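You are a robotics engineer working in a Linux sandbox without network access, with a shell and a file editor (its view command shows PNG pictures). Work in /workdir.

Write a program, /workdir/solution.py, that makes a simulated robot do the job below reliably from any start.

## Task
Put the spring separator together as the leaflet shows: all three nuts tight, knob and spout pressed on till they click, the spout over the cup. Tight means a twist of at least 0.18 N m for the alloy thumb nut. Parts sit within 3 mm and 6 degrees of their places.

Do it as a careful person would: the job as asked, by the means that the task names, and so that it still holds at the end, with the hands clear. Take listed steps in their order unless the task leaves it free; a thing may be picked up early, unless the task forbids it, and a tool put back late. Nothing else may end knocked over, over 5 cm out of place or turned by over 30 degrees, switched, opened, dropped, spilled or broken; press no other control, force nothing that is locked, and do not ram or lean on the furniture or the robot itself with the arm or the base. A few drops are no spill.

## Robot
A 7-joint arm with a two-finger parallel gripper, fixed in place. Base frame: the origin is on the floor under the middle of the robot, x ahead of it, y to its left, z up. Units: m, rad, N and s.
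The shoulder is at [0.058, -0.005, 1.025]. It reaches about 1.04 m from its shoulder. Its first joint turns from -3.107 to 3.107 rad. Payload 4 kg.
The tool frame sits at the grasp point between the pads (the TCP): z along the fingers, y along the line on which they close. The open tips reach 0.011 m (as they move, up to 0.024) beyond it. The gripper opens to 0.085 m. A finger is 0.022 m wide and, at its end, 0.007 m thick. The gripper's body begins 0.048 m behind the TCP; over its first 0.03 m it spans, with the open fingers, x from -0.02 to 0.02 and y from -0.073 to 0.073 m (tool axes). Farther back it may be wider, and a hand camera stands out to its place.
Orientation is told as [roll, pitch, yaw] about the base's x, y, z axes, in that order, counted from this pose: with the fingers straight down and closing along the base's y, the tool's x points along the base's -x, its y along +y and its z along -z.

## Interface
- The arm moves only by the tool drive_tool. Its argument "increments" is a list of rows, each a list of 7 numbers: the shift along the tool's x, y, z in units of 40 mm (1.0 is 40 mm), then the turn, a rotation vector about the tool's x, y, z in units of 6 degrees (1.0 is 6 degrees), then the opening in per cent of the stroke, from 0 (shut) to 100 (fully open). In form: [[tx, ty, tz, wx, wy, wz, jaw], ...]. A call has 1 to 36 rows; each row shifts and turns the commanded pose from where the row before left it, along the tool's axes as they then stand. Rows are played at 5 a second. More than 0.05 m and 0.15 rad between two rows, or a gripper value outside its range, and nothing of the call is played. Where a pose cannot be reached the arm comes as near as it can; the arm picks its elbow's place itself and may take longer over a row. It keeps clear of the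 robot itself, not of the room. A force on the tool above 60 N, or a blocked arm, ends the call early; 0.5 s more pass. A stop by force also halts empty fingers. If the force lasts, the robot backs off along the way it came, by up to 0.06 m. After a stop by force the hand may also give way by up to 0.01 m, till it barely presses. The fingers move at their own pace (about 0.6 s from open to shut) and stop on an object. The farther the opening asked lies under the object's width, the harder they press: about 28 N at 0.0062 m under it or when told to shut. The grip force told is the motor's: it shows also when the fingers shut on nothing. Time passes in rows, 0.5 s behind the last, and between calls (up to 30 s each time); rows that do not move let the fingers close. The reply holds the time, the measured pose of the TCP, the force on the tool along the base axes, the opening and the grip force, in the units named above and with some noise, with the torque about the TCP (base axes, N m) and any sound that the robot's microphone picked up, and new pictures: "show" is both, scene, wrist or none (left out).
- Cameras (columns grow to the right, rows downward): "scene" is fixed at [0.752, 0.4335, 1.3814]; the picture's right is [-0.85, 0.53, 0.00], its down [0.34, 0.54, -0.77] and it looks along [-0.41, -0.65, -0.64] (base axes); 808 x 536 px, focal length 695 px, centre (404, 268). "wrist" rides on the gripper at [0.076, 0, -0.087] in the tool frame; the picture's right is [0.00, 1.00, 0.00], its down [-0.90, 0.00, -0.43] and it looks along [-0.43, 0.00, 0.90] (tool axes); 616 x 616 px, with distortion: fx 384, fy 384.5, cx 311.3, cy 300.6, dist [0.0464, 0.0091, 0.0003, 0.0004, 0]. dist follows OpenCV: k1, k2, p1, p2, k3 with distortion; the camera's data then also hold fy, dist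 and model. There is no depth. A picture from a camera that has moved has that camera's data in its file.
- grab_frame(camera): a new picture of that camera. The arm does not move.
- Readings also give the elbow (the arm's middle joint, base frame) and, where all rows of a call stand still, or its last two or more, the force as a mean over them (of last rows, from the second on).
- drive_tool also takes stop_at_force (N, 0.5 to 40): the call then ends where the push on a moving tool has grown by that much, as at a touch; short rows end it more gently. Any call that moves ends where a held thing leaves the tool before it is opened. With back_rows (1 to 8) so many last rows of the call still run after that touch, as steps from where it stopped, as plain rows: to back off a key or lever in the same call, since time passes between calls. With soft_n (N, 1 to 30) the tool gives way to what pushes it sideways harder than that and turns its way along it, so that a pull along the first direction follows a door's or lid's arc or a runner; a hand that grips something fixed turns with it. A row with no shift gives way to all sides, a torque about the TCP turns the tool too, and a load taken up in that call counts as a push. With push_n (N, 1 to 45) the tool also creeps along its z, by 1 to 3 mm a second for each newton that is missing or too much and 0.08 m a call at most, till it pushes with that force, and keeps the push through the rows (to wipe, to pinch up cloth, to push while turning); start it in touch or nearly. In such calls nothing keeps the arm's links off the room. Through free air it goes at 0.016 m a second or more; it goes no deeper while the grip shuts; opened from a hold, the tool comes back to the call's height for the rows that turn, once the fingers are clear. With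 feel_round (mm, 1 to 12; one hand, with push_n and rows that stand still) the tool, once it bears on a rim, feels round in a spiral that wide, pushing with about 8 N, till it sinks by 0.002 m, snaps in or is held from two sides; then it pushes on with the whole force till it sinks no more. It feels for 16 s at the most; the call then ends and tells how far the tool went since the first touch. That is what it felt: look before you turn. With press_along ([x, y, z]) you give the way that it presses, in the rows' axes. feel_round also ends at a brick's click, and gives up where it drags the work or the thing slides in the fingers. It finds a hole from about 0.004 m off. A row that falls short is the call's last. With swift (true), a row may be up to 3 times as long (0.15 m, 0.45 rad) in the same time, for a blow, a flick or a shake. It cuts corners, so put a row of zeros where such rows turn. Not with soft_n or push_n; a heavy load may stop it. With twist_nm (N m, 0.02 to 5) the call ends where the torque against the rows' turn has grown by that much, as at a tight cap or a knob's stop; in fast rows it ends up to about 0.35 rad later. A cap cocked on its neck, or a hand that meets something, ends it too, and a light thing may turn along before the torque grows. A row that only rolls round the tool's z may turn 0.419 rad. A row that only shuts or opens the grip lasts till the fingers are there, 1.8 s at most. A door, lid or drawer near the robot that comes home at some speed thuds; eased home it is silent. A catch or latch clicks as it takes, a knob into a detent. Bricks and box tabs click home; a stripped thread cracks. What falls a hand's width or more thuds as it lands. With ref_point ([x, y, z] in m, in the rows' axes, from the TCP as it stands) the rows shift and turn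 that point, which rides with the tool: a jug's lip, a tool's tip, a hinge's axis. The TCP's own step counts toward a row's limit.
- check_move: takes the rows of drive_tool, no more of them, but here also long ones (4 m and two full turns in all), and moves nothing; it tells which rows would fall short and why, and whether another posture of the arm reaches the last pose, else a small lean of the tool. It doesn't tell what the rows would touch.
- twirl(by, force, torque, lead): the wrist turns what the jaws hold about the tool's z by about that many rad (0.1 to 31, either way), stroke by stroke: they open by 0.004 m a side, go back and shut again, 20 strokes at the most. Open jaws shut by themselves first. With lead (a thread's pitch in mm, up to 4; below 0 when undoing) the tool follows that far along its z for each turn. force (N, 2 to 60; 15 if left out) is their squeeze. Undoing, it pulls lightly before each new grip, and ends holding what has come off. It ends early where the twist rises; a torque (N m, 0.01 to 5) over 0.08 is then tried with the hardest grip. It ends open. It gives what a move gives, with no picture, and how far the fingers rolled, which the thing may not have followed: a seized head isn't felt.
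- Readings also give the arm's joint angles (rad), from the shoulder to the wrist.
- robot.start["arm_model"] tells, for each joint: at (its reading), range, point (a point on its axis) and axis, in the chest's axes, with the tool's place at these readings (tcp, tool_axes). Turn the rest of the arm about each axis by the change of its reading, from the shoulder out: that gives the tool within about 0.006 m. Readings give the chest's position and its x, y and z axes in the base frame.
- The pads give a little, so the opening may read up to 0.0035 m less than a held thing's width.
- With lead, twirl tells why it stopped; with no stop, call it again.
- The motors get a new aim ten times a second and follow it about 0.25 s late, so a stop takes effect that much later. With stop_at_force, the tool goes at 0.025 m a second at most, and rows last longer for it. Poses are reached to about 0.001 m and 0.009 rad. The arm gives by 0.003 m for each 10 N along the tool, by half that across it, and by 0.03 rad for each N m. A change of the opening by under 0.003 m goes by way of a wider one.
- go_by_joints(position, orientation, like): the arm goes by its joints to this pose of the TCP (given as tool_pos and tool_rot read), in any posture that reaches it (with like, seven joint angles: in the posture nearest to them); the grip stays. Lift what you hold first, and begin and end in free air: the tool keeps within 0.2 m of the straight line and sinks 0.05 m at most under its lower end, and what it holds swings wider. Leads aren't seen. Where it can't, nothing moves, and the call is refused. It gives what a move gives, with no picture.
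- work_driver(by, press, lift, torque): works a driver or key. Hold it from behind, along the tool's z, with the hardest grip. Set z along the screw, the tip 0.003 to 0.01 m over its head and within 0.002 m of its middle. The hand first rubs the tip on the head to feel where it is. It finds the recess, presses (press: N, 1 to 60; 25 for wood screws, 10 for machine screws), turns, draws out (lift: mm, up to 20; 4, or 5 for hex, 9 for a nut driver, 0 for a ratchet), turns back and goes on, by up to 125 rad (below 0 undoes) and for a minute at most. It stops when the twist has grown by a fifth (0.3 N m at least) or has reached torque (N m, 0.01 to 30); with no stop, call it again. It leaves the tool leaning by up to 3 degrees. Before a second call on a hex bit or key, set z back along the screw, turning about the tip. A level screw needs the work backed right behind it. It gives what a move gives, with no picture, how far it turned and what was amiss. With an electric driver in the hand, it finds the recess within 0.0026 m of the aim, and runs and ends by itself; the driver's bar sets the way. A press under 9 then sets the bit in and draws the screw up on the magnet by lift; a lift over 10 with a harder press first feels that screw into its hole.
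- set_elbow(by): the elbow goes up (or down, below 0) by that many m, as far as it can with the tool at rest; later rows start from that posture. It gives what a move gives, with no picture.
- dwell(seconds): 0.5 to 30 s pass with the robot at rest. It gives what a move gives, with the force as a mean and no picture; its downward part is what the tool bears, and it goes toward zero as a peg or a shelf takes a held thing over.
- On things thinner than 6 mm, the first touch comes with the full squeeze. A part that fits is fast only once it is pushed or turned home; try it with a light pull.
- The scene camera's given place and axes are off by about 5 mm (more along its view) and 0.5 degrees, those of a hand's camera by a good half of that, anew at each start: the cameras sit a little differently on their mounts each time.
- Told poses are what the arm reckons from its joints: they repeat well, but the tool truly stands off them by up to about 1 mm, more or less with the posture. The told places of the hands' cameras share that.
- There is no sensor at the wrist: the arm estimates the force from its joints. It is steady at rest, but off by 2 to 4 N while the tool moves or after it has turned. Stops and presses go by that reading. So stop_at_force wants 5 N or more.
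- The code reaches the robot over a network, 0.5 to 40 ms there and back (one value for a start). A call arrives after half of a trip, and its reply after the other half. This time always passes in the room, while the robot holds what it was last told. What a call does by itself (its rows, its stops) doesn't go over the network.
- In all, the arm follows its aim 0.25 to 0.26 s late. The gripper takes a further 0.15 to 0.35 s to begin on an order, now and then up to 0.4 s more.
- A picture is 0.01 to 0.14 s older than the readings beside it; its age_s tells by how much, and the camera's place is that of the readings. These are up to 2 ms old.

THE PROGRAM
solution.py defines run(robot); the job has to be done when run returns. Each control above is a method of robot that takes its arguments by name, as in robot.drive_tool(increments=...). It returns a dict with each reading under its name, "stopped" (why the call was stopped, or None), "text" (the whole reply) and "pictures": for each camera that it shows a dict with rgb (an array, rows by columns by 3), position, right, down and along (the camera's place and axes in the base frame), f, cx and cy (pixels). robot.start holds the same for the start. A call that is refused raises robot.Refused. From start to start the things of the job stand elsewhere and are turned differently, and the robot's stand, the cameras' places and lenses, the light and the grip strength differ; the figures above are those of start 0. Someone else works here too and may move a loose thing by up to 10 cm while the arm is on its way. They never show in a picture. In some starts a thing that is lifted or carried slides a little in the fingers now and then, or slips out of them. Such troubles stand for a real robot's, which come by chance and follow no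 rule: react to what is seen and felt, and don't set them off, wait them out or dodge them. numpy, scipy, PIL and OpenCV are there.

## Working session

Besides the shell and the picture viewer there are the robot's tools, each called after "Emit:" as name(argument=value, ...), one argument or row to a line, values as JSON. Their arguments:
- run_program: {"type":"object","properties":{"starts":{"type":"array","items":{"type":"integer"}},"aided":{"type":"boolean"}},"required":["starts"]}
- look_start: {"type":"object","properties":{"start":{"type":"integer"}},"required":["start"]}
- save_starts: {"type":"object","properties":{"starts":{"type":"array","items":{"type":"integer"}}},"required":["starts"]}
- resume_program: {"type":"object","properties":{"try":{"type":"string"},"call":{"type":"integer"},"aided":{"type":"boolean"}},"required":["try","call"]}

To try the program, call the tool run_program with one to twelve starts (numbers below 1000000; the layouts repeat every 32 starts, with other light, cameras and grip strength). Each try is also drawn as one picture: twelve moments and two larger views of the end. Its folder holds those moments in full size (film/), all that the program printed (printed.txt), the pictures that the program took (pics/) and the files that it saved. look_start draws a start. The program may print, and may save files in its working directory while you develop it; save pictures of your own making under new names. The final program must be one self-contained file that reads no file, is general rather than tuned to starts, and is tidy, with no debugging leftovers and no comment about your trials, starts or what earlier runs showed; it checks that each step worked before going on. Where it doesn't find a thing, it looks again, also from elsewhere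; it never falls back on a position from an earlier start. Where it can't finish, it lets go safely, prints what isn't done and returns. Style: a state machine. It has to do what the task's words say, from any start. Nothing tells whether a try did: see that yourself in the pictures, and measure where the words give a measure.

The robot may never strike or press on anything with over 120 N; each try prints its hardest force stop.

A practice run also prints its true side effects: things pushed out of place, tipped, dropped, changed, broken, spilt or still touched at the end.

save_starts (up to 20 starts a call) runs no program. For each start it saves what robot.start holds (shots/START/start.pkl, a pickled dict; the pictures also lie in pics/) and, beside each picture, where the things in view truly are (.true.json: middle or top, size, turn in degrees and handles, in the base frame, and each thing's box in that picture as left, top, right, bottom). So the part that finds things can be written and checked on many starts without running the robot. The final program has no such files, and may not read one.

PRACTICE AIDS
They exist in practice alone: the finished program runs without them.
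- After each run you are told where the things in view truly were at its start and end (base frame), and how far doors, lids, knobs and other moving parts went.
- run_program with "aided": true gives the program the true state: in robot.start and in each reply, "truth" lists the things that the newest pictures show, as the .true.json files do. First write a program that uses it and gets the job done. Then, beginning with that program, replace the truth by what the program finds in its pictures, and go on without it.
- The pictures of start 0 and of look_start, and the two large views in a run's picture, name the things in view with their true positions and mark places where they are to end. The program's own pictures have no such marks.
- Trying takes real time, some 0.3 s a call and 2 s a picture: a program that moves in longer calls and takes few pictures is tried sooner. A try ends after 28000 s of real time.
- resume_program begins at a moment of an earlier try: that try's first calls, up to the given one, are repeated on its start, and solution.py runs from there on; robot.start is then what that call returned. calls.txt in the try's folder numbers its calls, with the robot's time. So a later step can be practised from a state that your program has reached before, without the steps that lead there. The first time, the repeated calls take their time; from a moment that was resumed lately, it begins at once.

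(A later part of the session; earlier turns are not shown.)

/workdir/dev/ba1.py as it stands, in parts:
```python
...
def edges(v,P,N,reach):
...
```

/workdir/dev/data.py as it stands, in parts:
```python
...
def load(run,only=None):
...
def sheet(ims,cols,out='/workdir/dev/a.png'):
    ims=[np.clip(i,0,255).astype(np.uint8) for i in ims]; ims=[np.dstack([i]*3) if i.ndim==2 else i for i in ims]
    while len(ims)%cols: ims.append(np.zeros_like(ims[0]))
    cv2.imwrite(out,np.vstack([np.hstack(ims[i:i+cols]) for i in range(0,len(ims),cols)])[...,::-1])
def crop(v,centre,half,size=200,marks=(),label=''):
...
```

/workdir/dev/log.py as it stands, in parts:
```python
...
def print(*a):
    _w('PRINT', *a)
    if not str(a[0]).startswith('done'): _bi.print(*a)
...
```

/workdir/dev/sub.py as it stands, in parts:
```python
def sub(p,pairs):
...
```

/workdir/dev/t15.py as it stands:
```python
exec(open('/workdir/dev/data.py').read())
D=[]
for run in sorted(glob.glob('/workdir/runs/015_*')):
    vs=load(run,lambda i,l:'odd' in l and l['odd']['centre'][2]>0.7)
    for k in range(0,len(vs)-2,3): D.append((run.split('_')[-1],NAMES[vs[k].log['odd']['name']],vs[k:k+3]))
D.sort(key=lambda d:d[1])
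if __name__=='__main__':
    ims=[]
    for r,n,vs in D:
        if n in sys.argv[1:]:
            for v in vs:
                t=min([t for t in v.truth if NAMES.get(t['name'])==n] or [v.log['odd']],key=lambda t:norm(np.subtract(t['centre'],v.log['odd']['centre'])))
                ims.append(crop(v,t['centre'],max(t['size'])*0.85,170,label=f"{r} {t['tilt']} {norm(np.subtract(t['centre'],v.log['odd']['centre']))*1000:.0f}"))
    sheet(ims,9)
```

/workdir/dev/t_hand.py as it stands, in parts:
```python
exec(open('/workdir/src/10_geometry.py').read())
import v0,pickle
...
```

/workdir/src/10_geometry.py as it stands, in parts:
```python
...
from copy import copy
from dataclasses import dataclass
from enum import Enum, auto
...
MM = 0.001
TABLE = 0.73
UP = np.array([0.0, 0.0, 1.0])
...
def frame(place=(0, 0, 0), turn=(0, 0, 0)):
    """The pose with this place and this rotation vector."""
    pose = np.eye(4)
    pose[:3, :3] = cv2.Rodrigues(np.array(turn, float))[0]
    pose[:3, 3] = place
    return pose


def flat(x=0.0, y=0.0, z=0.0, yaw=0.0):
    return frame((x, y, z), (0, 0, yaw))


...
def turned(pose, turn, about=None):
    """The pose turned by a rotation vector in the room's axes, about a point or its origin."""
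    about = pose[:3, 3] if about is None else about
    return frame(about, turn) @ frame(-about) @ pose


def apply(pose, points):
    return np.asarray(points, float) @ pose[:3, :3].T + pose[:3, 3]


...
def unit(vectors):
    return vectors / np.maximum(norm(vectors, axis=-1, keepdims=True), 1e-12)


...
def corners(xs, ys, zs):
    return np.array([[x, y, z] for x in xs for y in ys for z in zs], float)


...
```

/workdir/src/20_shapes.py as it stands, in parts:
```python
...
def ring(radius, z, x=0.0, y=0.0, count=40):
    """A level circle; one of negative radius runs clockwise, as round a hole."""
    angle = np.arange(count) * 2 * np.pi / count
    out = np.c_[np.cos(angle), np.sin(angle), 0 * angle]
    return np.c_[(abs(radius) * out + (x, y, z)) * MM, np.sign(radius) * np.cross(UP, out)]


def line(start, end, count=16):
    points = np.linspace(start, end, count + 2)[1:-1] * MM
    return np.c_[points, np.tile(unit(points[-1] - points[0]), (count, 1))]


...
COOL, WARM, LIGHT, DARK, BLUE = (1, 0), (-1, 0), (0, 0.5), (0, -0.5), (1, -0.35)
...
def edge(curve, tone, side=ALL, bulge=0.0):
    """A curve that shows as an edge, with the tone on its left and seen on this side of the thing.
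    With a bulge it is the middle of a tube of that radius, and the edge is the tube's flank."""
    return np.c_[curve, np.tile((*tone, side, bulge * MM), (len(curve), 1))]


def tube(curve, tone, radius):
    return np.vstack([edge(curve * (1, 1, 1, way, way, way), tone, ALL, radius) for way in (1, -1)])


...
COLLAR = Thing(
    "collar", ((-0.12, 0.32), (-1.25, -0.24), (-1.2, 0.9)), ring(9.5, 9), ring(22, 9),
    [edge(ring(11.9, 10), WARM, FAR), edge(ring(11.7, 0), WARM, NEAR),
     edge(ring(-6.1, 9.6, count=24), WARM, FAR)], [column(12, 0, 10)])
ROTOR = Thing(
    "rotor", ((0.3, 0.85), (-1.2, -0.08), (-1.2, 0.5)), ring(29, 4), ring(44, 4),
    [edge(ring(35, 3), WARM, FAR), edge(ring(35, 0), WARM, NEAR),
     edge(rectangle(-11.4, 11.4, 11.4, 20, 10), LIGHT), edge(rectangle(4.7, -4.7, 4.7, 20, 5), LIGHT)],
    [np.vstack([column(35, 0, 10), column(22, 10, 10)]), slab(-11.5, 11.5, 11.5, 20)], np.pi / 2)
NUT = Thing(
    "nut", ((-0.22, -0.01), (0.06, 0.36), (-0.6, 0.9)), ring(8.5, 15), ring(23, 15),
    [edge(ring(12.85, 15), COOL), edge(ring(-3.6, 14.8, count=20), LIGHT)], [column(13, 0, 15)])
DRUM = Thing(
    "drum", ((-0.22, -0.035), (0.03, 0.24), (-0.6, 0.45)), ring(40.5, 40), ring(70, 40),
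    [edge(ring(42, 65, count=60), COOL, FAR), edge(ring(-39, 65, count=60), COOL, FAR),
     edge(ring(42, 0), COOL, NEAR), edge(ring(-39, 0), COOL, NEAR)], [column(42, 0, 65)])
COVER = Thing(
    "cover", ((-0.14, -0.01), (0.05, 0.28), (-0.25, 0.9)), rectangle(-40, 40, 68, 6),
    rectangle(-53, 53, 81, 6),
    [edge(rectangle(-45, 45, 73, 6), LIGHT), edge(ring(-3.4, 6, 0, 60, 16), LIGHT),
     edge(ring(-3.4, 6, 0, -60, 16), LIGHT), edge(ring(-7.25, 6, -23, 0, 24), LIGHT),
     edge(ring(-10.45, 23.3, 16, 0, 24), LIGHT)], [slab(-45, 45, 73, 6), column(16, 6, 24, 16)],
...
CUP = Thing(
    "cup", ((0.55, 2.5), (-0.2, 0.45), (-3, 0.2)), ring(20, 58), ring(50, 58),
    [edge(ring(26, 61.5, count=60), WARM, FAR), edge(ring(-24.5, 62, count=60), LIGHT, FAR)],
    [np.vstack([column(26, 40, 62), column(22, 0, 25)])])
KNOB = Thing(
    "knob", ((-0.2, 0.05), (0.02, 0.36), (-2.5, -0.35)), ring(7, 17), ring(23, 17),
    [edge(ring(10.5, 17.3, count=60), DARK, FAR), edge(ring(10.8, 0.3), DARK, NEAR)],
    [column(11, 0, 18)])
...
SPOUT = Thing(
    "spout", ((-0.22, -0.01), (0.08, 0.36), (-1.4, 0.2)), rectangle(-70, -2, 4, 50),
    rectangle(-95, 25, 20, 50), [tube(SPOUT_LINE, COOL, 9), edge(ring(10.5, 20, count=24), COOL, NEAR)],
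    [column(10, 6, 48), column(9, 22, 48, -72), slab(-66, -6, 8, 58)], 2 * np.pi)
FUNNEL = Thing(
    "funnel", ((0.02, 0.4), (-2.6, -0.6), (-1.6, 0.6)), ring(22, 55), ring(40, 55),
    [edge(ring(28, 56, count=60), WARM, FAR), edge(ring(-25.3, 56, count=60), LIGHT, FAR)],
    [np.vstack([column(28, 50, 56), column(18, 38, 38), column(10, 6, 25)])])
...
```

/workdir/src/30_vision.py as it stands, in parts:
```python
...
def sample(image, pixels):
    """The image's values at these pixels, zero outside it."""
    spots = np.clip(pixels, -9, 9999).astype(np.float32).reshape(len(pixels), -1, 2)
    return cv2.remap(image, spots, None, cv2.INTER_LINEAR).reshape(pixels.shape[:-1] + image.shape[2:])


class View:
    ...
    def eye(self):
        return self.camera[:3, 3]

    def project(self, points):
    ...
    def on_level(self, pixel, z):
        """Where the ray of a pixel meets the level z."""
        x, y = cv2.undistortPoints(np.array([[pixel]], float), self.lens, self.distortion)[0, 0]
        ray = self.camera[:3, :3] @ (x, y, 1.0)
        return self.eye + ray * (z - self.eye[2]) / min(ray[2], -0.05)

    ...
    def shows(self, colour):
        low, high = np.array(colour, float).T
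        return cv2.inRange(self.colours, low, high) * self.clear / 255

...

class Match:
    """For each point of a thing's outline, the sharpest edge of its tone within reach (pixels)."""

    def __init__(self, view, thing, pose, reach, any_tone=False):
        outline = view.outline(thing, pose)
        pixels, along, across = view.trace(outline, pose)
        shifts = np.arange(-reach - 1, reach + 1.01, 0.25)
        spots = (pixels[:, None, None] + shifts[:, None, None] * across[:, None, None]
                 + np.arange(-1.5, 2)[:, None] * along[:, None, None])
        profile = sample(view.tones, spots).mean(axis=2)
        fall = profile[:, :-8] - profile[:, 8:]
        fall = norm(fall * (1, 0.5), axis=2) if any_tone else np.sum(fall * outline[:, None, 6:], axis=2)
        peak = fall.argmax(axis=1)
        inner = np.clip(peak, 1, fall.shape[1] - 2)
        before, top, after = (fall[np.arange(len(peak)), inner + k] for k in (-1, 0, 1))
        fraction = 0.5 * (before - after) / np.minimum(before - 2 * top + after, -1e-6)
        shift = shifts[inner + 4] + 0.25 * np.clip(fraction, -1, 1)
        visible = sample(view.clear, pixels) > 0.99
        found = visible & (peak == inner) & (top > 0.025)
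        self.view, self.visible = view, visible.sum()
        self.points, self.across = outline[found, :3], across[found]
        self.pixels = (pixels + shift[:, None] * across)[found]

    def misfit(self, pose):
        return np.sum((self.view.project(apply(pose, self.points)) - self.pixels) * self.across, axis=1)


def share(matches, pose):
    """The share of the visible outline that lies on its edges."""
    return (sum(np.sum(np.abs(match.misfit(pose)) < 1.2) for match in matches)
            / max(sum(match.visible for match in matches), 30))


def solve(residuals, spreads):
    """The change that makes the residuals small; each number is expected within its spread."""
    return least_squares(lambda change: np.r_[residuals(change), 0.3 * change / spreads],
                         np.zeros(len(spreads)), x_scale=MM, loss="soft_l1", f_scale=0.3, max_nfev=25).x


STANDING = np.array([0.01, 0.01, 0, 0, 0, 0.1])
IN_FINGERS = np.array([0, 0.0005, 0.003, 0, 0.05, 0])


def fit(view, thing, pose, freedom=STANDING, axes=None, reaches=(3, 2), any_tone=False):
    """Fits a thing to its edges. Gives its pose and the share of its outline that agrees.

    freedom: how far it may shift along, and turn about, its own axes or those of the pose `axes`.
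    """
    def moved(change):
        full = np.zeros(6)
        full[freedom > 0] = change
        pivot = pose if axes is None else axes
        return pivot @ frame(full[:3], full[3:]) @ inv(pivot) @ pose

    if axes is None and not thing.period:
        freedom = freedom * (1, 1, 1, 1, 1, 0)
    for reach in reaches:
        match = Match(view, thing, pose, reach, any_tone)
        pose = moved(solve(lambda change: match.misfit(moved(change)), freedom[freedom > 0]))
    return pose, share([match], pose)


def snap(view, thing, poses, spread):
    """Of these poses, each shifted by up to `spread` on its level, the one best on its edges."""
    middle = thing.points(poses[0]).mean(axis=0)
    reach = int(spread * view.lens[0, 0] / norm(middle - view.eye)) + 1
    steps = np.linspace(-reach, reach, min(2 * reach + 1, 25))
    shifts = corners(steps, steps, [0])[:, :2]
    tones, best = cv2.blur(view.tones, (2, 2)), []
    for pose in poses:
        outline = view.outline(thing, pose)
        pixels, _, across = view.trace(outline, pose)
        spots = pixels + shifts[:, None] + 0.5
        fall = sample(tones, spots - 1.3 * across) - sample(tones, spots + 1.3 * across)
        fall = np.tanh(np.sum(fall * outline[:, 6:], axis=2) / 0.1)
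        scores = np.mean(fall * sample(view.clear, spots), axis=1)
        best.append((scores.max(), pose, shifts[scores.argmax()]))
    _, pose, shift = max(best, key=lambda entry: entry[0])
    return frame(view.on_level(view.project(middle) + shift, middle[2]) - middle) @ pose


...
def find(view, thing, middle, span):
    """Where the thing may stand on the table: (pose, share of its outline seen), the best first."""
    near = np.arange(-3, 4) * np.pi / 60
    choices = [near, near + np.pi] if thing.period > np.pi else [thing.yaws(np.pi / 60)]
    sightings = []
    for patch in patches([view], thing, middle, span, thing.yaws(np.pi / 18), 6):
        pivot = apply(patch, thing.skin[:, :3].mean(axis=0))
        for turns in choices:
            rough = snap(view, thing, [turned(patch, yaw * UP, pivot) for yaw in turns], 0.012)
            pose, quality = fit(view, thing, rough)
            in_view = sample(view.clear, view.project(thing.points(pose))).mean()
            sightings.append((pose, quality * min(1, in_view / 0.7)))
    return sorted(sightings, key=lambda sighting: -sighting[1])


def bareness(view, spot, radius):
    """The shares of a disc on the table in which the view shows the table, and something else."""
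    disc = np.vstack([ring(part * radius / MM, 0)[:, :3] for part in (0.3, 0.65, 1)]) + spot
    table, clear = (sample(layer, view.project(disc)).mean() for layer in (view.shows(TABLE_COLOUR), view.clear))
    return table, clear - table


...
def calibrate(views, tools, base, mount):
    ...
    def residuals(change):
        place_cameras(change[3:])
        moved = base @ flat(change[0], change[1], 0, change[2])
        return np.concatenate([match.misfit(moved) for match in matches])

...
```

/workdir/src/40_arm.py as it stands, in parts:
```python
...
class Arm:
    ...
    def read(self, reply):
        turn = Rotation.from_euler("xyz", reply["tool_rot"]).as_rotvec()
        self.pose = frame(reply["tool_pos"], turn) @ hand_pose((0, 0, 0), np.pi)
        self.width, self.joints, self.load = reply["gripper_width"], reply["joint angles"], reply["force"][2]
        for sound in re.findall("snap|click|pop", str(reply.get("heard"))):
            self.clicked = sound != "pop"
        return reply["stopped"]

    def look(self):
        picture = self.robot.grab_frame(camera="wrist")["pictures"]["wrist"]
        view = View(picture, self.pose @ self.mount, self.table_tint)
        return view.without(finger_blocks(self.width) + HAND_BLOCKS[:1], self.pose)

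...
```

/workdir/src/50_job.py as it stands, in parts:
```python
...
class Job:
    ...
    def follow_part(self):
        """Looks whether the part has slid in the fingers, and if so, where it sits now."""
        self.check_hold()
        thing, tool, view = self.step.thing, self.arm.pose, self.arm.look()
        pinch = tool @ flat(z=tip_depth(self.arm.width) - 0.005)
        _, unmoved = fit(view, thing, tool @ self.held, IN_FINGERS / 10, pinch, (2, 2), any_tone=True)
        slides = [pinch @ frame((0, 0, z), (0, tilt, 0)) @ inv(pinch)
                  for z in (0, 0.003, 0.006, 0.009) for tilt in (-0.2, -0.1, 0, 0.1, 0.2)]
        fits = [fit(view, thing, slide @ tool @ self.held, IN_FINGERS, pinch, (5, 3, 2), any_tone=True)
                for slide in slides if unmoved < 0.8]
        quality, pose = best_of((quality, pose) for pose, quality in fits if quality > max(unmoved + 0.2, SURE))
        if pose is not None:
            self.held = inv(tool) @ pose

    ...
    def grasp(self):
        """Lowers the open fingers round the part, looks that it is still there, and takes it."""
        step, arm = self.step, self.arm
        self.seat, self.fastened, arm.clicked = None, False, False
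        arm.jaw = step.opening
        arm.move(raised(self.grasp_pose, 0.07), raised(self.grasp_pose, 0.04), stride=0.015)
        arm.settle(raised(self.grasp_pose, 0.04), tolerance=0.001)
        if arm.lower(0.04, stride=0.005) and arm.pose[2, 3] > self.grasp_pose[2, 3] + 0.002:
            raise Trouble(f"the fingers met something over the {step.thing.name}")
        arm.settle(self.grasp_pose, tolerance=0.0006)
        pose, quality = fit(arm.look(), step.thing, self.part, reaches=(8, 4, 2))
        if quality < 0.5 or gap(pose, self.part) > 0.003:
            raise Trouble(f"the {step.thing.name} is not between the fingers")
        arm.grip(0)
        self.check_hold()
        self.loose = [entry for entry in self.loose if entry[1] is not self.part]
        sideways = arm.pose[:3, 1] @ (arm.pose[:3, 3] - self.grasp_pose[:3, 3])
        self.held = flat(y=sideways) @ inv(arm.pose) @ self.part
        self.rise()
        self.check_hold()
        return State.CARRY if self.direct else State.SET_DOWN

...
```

View /workdir/dev/a.png

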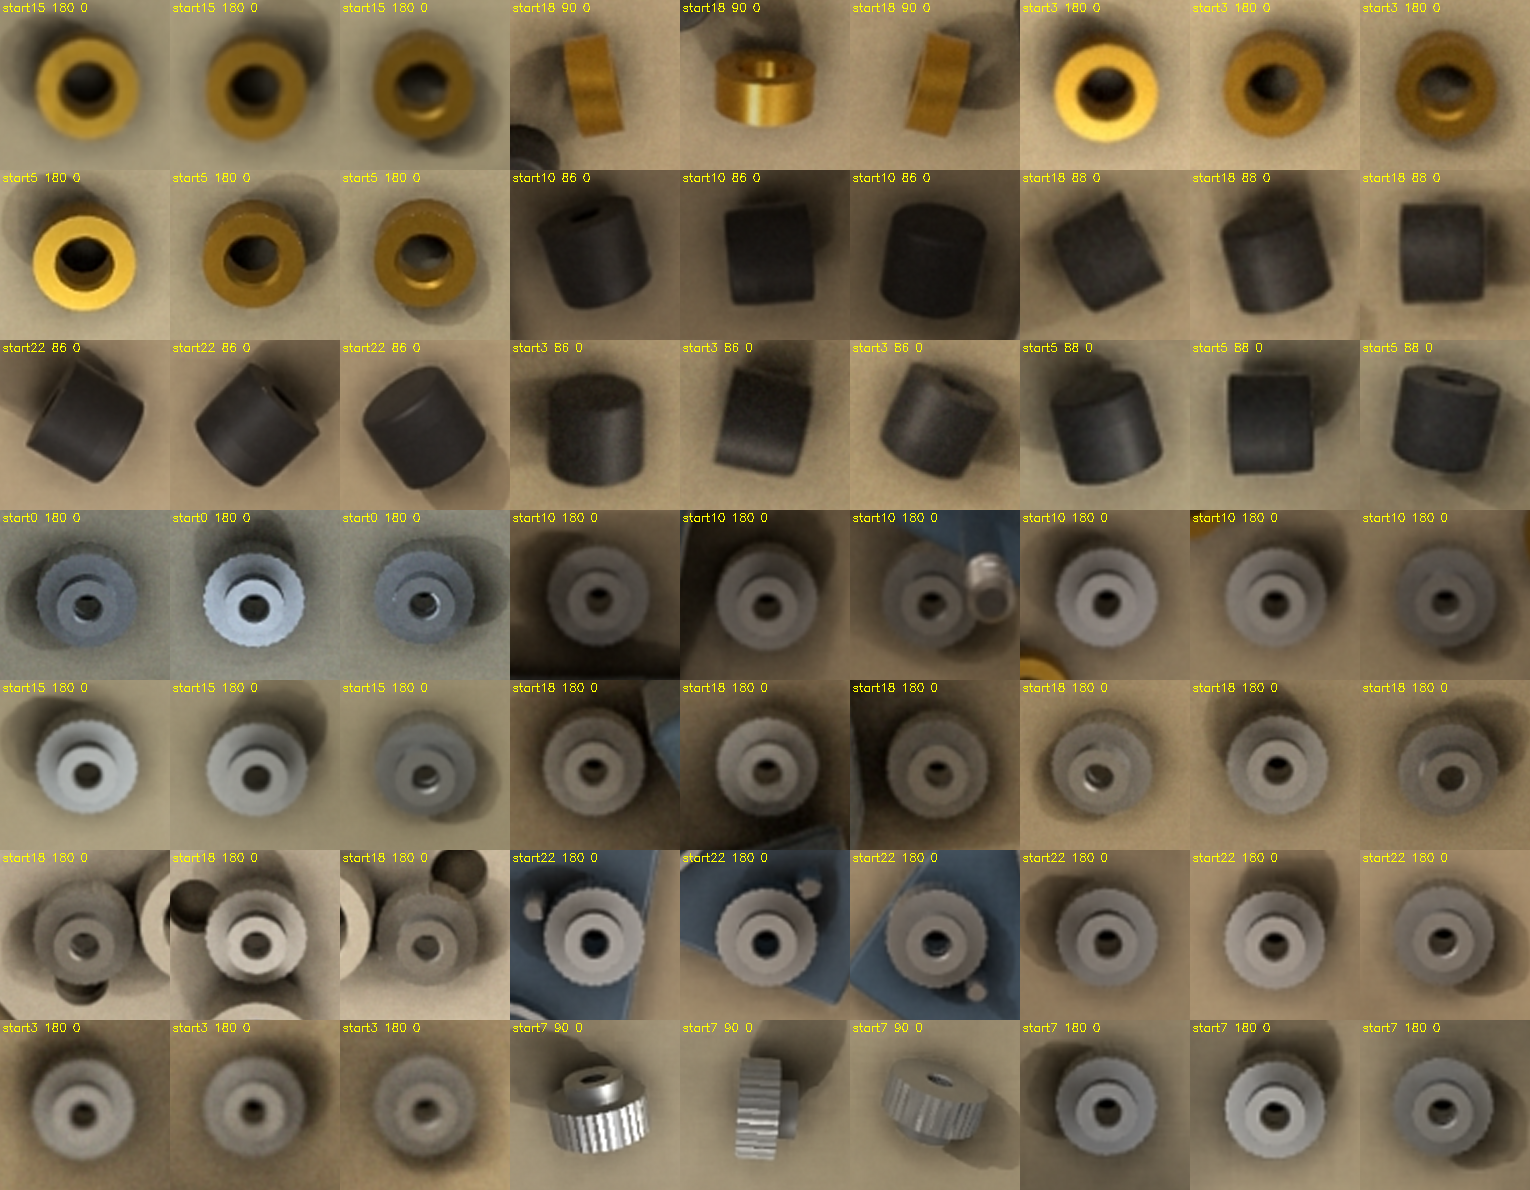

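```bash
cd /workdir; python dev/t15.py cup funnel spout
```

```text
(no output)
```

View /workdir/dev/a.png

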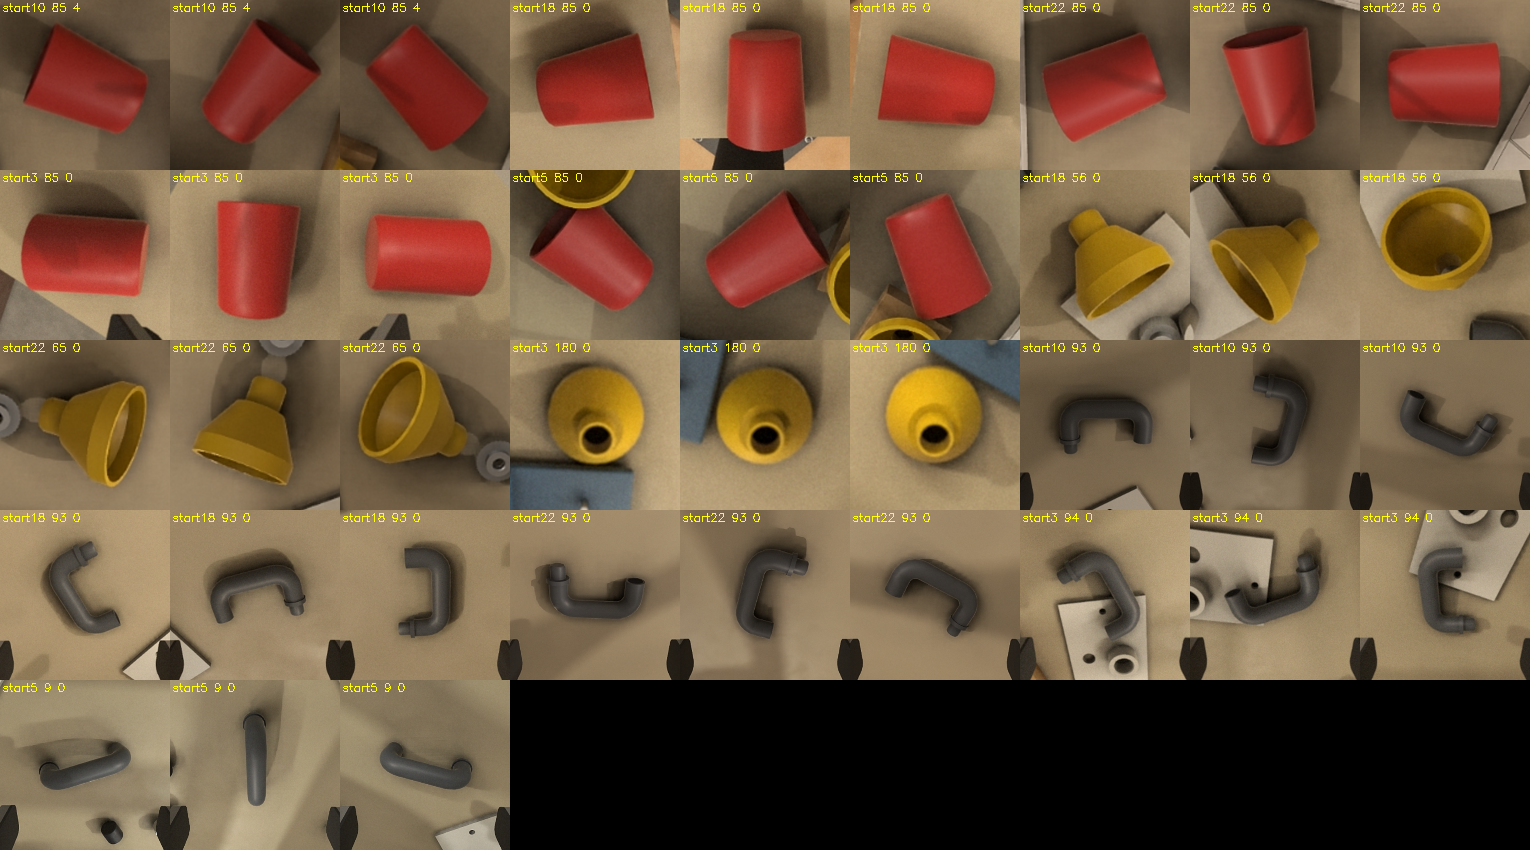

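```bash
cd /workdir; cp -r src src_bak014; python - <<'E'
import pickle
s=pickle.load(open('shots/0/start.pkl','rb'))
for j in s['arm_model']['joints'] if 'joints' in s['arm_model'] else [s['arm_model']]: print(j)
E
cat > dev/t16.py <<'E'
__name__='x'; exec(open('/workdir/dev/t15.py').read())
ims=[]
for r,n,vs in D:
    if (r,n) in (('start22','funnel'),('start22','spout'),('start7','nut'),('start3','cup')) and vs[0].log['odd']['tilt']!=180:
        for v in vs:
            t=v.log['odd']; v.rgb=255*(v.rgb/255)**0.7
            ims.append(crop(v,t['centre'],max(t['size'])*0.7,330))
sheet(ims,6)
E
python dev/t16.py
```

```text
{'at': [-0.34907, 0.40701, -1.07495, 1.51931, 0.35936, 1.4296, 2.39878], 'range': [[-3.05433, 3.05433], [-2.19911, 2.19911], [-3.05433, 3.05433], [0.03491, 2.53073], [-3.05433, 3.05433], [-2.04204, 2.04204], [-3.05433, 3.05433]], 'point': [[0.06, 0.0, -0.1284], [0.0582, -0.0051, 0.0], [0.1342, -0.0395, 0.1932], [0.2087, -0.0634, 0.3886], [0.3569, 0.0807, 0.3615], [0.4341, 0.1518, 0.3466], [0.434, 0.1519, 0.1791]], 'axis': [[0.0, 0.0, 1.0], [0.342, 0.9397, 0.0], [-0.372, 0.1354, -0.9183], [-0.5964, 0.7232, 0.3482], [-0.7295, -0.6693, 0.1408], [-0.6761, 0.7368, 0.0001], [0.0001, 0.0, 1.0]], 'slides': [False, False, False, False, False, False, False], 'tcp': [0.4339, 0.1519, 0.0371], 'tool_axes': [[-1.0, 0.0003, 0.0001], [0.0003, 1.0, 0.0], [-0.0001, 0.0, -1.0]]}
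```

View /workdir/dev/a.png

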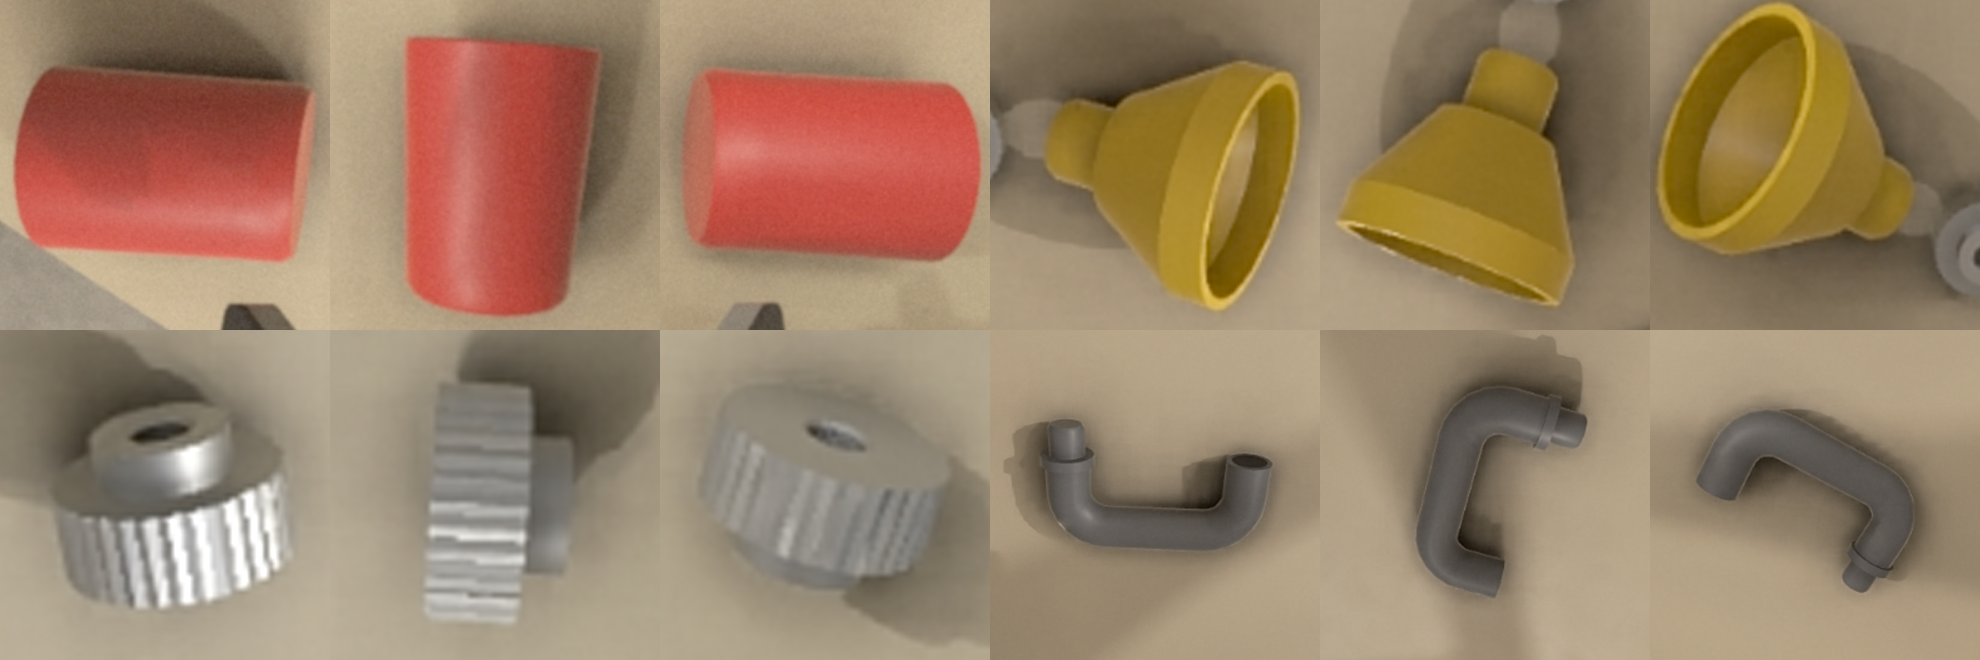

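```bash
cd /workdir; cat dev/sub.py; python - <<'E'
exec(open('dev/sub.py').read())
open('src/20_shapes.py','a').write('''

class Fallen:
    """A thing as it looks from any side, for when it has been dropped.

    turns: the rotation vectors, in degrees, of the ways in which it can come to rest.
    section: for a round thing, the corners (radius, z) of a cut through its wall.
    """

    def __init__(self, thing, turns=(), section=(), edges=()):
        self.thing, self.section = replace(thing, edges=thing.edges + list(edges)), section
        self.period = thing.period
        self.body = np.vstack([ring(radius, z, count=12)[:, :3] for radius, z in section] or thing.body)
        self.lies = [self.resting(frame(turn=np.radians(turn))) for turn in ((0, 0, 0), *turns)]

    def points(self, pose):
        return apply(pose, self.body)

    def resting(self, pose):
        """The pose, shifted so that the thing lies on the level 0 with its middle over the origin."""
        points = self.points(pose)
        return flat(*-points[:, :2].mean(axis=0), -points[:, 2].min()) @ pose

    def outline(self, eye):
        """Its rims and flanks, less what it hides itself."""
        if not self.section:
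            return self.thing.outline(eye)
        curves, spacing = [], max(self.section)[0] / 7
        for (r0, z0), (r1, z1) in zip(self.section, np.roll(self.section, 1, axis=0)):
            curves.append(ring(r0, z0, count=int(2 * np.pi * r0 / spacing)))
            flank = (r0 * MM + (r1 - r0) / (z1 - z0 or 1e-9) * (eye[2] - z0 * MM)) / norm(eye[:2])
            for side in (1, -1) if abs(flank) < 1 else ():
                angle = np.arctan2(eye[1], eye[0]) + side * np.arccos(flank)
                ends = [(r * np.cos(angle), r * np.sin(angle), z) for r, z in ((r0, z0), (r1, z1))]
                curves.append(line(*ends, count=int(abs(z1 - z0) / spacing) + 1))
        rows = np.vstack(curves)
        rays = rows[:, None, :3] / MM + unit(eye - rows[:, None, :3]) * np.geomspace(1, 70, 40)[:, None]
        wall = cv2.fillPoly(np.zeros((700, 300), np.uint8), [np.int32(np.multiply(self.section, 10))], 1)
        hidden = sample(wall, 10 * np.dstack([norm(rays[..., :2], axis=2), rays[..., 2]])).sum(axis=1) > 8
        return edge(rows[~hidden], LIGHT)[:, :8]


SIDE, TOP = (0, 90, 0), (0, 180, 0)
FALLEN = {thing: Fallen(thing, *looks) for thing, *looks in (
    (COLLAR, [SIDE], [(6.1, 0), (11.9, 0), (11.9, 10), (6.1, 10)]),
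    (NUT, [SIDE, TOP], [(3.5, 0), (7.5, 0), (7.5, 5), (12.85, 5), (12.85, 15), (3.5, 15)]),
    (CUP, [SIDE, TOP], [(0, 0), (20.6, 0), (26, 62), (24.5, 62), (19.3, 2), (0, 2)]),
    (KNOB, [SIDE, TOP], [(3.5, 12), (3.5, 0), (11, 0), (10.3, 17.7), (0, 18), (0, 12)]),
    (FUNNEL, [(0, 65, 0), TOP], [(7, 6), (10, 6), (10, 22), (13.5, 22), (28, 46), (28, 56),
                                 (25.3, 56), (25.3, 46), (7, 22)]),
    (SPOUT, [(92, 0, 0), (-92, 0, 0)], [],
     [tube(line((0, 0, 6), (0, 0, 18), 6), COOL, 7), tube(line((-72, 0, 18), (-72, 0, 34), 6), COOL, 9),
      edge(ring(7, 6, count=16), COOL), edge(ring(9, 18, -72, count=16), COOL)]),
    (ROTOR,), (DRUM,), (COVER,))}
''')
sub('src/10_geometry.py',[("from dataclasses import dataclass","from dataclasses import dataclass, replace")])
sub('src/30_vision.py',[
("def fit(view, thing, pose,","def fit(views, thing, pose,"),
("""        match = Match(view, thing, pose, reach, any_tone)
        pose = moved(solve(lambda change: match.misfit(moved(change)), freedom[freedom > 0]))
    return pose, share([match], pose)""","""        matches = [Match(view, thing, pose, reach, any_tone) for view in views]
        pose = moved(solve(lambda change: misfits(matches, moved(change)), freedom[freedom > 0]))
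    return pose, share(matches, pose)"""),
("""def share(matches, pose):
    \"\"\"The share of the visible outline that lies on its edges.\"\"\"
    return (sum(np.sum(np.abs(match.misfit(pose)) < 1.2) for match in matches)
            / max(sum(match.visible for match in matches), 30))""","""def misfits(matches, pose):
    return np.concatenate([match.misfit(pose) for match in matches])


def share(matches, pose):
    \"\"\"The share of the visible outline that lies on its edges.\"\"\"
    return np.sum(np.abs(misfits(matches, pose)) < 1.2) / max(sum(match.visible for match in matches), 30)"""),
("""        moved = base @ flat(change[0], change[1], 0, change[2])
        return np.concatenate([match.misfit(moved) for match in matches])""","""        return misfits(matches, base @ flat(change[0], change[1], 0, change[2]))"""),
("fit(view, thing, rough)","fit([view], thing, rough)"),
("IN_FINGERS =","TUMBLED = np.array([0.01, 0.01, 0.01, 0.05, 0.05, 0.05])\nIN_FINGERS ="),
("def snap(view, thing, poses, spread):","def snap(view, thing, poses, spread, any_tone=False):"),
("on its level, the one best on its edges.","on its level, the one best on its edges,\n    with its score."),
("""        fall = np.tanh(np.sum(fall * outline[:, 6:], axis=2) / 0.1)
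        scores = np.mean(fall * sample(view.clear, spots), axis=1)""","""        sharpness = np.tanh(contrast(fall, outline[:, 6:], any_tone) / 0.1)
        scores = np.mean(sharpness * sample(view.clear, spots), axis=1)"""),
("""    _, pose, shift = max(best, key=lambda entry: entry[0])
    return frame(view.on_level(view.project(middle) + shift, middle[2]) - middle) @ pose""","""    score, pose, shift = max(best, key=lambda entry: entry[0])
    return frame(view.on_level(view.project(middle) + shift, middle[2]) - middle) @ pose, score"""),
("rough = snap(","rough, _ = snap("),
("""        fall = profile[:, :-8] - profile[:, 8:]
        fall = norm(fall * (1, 0.5), axis=2) if any_tone else np.sum(fall * outline[:, None, 6:], axis=2)
""","""        fall = contrast(profile[:, :-8] - profile[:, 8:], outline[:, None, 6:], any_tone)
"""),
("class Match:",'''def contrast(fall, tone, any_tone):
    """How far the tones fall across an edge, in the way of its own tone or in any."""
    return np.hypot(fall[..., 0], fall[..., 1] / 2) if any_tone else np.sum(fall * tone, axis=-1)


class Match:'''),
("def bareness(",'''def find_fallen(views, fallen, supports):
    """How a dropped thing may lie on one of these points: (pose, share of its outline seen),
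    first the pose that explains the most."""
    sightings, tinted = [], [view.shows(fallen.thing.colour) for view in views]
    for lie in fallen.lies:
        yaws = fallen.thing.yaws(np.pi / 18) if abs(lie[2, 2]) > 0.9 else np.arange(18) * np.pi / 9
        turns = [flat(yaw=yaw) @ lie for yaw in yaws]
        inner = np.array([fallen.points(turn) * (0.7, 0.7, 1) for turn in turns]) + supports[:, None, None]
        rough = []
        for view, tint in zip(views, tinted):
            shares = sample(tint, view.project(inner)).mean(axis=2)
            for spot, row in zip(supports, shares):
                poses = [frame(spot) @ turn for turn, part in zip(turns, row) if part > 0.05 + 0.6 * shares.max()]
                rough += [snap(view, fallen, poses, 0.009, any_tone=True)] if poses else []
        rough.sort(key=lambda entry: -entry[1])
        for pose, _ in rough[:8]:
            for start in (pose, turned(pose, np.pi * UP, fallen.points(pose).mean(axis=0)))[:len(yaws)]:
                sightings.append(fit(views, fallen, start, TUMBLED, reaches=(8, 5, 3, 2), any_tone=True))
    return sorted(sightings, key=lambda sighting: (0.5 - sighting[1])
                  * sum(len(view.outline(fallen, sighting[0])) for view in views))


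def bareness('''),
])
import re
s=open('src/50_job.py').read()
s=s.replace("fit(view, thing,","fit([view], thing,").replace("fit(arm.look(), step","fit([arm.look()], step")
open('src/50_job.py','w').write(s)
E
cat > dev/t17.py <<'E'
__name__='x'; exec(open('/workdir/dev/t15.py').read())
TH={t.name:t for t in FALLEN}; ims=[]
for r,n,vs in D:
    if n not in sys.argv[1:]: continue
    t=vs[0].log['odd']; c=np.array(t['centre']); F=FALLEN[TH[n]]; t0=time.time()
    g=corners(np.arange(-4,5)*0.015+0.004,np.arange(-4,5)*0.015+0.007,[0])+(c[0],c[1],0.742 if t['foot_top_z'][0]>0.74 else TABLE)
    res=find_fallen(vs,F,g)
    def mid(p): P=F.body; return apply(p,(P.min(0)+P.max(0))/2)
    out=[];seen=[]
    for p,q in res:
        if any(norm(mid(p)-mid(o))<0.005 and p[:3,2]@o[:3,2]>0.8 for o in seen): continue
        seen.append(p); out.append(f"d{((mid(p)-c)*1000).round().astype(int)} t{np.degrees(np.arccos(p[2,2])):.0f} q{q:.2f} w{(q-0.5)*sum(len(v.outline(F,p)) for v in vs):.0f}")
    print(r,n,t['tilt'],'%.0fs'%(time.time()-t0),' | '.join(out[:3]))
    for v in vs:
        ims.append(crop(v,c,max(t['size'])*0.8,200,[(v.project(apply(res[0][0],v.outline(F,res[0][0])[:,:3])),(0,255,0))] if res else []))
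sheet(ims,9)
E
timeout 550 python dev/t17.py collar knob nut
```

```text
def sub(p,pairs):
    p='/workdir/'+p; s=open(p).read()
    for a,b in pairs:
        if isinstance(a,tuple):
            i=s.index(a[0]); j=s.index(a[1],i); s=s[:i]+b+s[j:]
        else:
            assert a in s,a; s=s.replace(a,b)
    open(p,'w').write(s)
start15 collar 180 3s d[-1  0 -1] t1 q0.78 w83 | d[ 0 -1  5] t83 q0.43 w-21 | d[ 0 -1  5] t97 q0.41 w-25
start18 collar 90 2s d[0 0 0] t90 q0.71 w67 | d[0 0 0] t90 q0.71 w67 | d[ 1  0 -2] t13 q0.38 w-38
start3 collar 180 2s d[0 0 0] t1 q0.86 w107 | d[0 0 8] t89 q0.35 w-44 | d[0 0 8] t91 q0.34 w-44
start5 collar 180 3s d[ 0  0 -1] t0 q0.87 w110 | d[0 0 7] t89 q0.40 w-29 | d[0 0 7] t91 q0.39 w-31
start10 knob 86 3s d[ 0 -1  0] t87 q0.87 w99 | d[ 0 -1  0] t91 q0.75 w66 | d[-2  0  0] t89 q0.45 w-11
start18 knob 88 3s d[ 0  0 -1] t87 q0.89 w106 | d[-1  0  0] t93 q0.77 w82 | d[ 0  0 -1] t9 q0.55 w10
start22 knob 86 3s d[0 0 0] t85 q0.77 w79 | d[0 0 0] t94 q0.68 w51 | d[ 1 -1 -1] t12 q0.41 w-22
start3 knob 86 2s d[ 0  1 -1] t87 q0.89 w104 | d[1 1 0] t92 q0.71 w56 | d[ 0  1 -1] t4 q0.43 w-16
start5 knob 88 3s d[ 0  1 -2] t88 q0.87 w97 | d[-1  1 -1] t91 q0.80 w80 | d[-1  0 -2] t83 q0.54 w11
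start0 nut 180 4s d[0 0 1] t180 q0.83 w130 | d[ 0  0 -4] t1 q0.77 w75 | d[ 1 -4  3] t92 q0.43 w-22
start10 nut 180 4s d[-1 -1  1] t180 q0.79 w113 | d[-1 -1 -4] t0 q0.73 w63 | d[3 0 1] t87 q0.46 w-15
start10 nut 180 3s d[0 0 1] t180 q0.78 w108 | d[ 0  0 -4] t4 q0.75 w68 | d[4 0 0] t85 q0.45 w-16
start15 nut 180 3s d[0 0 0] t180 q0.81 w126 | d[ 0  0 -5] t1 q0.75 w68 | d[ 1 -2  0] t22 q0.49 w-2
start18 nut 180 2s d[0 0 1] t180 q0.85 w138 | d[ 1 -1 -4] t3 q0.81 w86 | d[-4 -2  0] t93 q0.50 w0
start18 nut 180 3s d[ 0 -1  1] t180 q0.88 w150 | d[ 0 -1 -4] t1 q0.75 w69 | d[4 4 6] t93 q0.41 w-30
start18 nut 180 15s d[0 0 0] t180 q0.84 w138 | d[ 0  0 -4] t2 q0.74 w66 | d[-5  0 -4] t94 q0.44 w-19
start22 nut 180 4s d[0 0 1] t180 q0.80 w116 | d[ 0  0 -4] t6 q0.77 w73 | d[4 0 0] t83 q0.46 w-15
start22 nut 180 4s d[0 0 1] t179 q0.82 w124 | d[ 0  0 -4] t5 q0.77 w75 | d[ 0  4 -1] t87 q0.46 w-12
start3 nut 180 5s d[0 0 1] t179 q0.81 w119 | d[-1  0 -4] t6 q0.78 w76 | d[ 1  4 -1] t90 q0.49 w-2
start7 nut 90 3s d[-1 -1  0] t90 q0.81 w102 | d[-2  4  0] t90 q0.62 w40 | d[-1  1 -4] t19 q0.43 w-21
start7 nut 180 4s d[-1  0  0] t179 q0.81 w121 | d[ 0 -1 -4] t4 q0.78 w77 | d[ 2 -4  0] t86 q0.48 w-6
```

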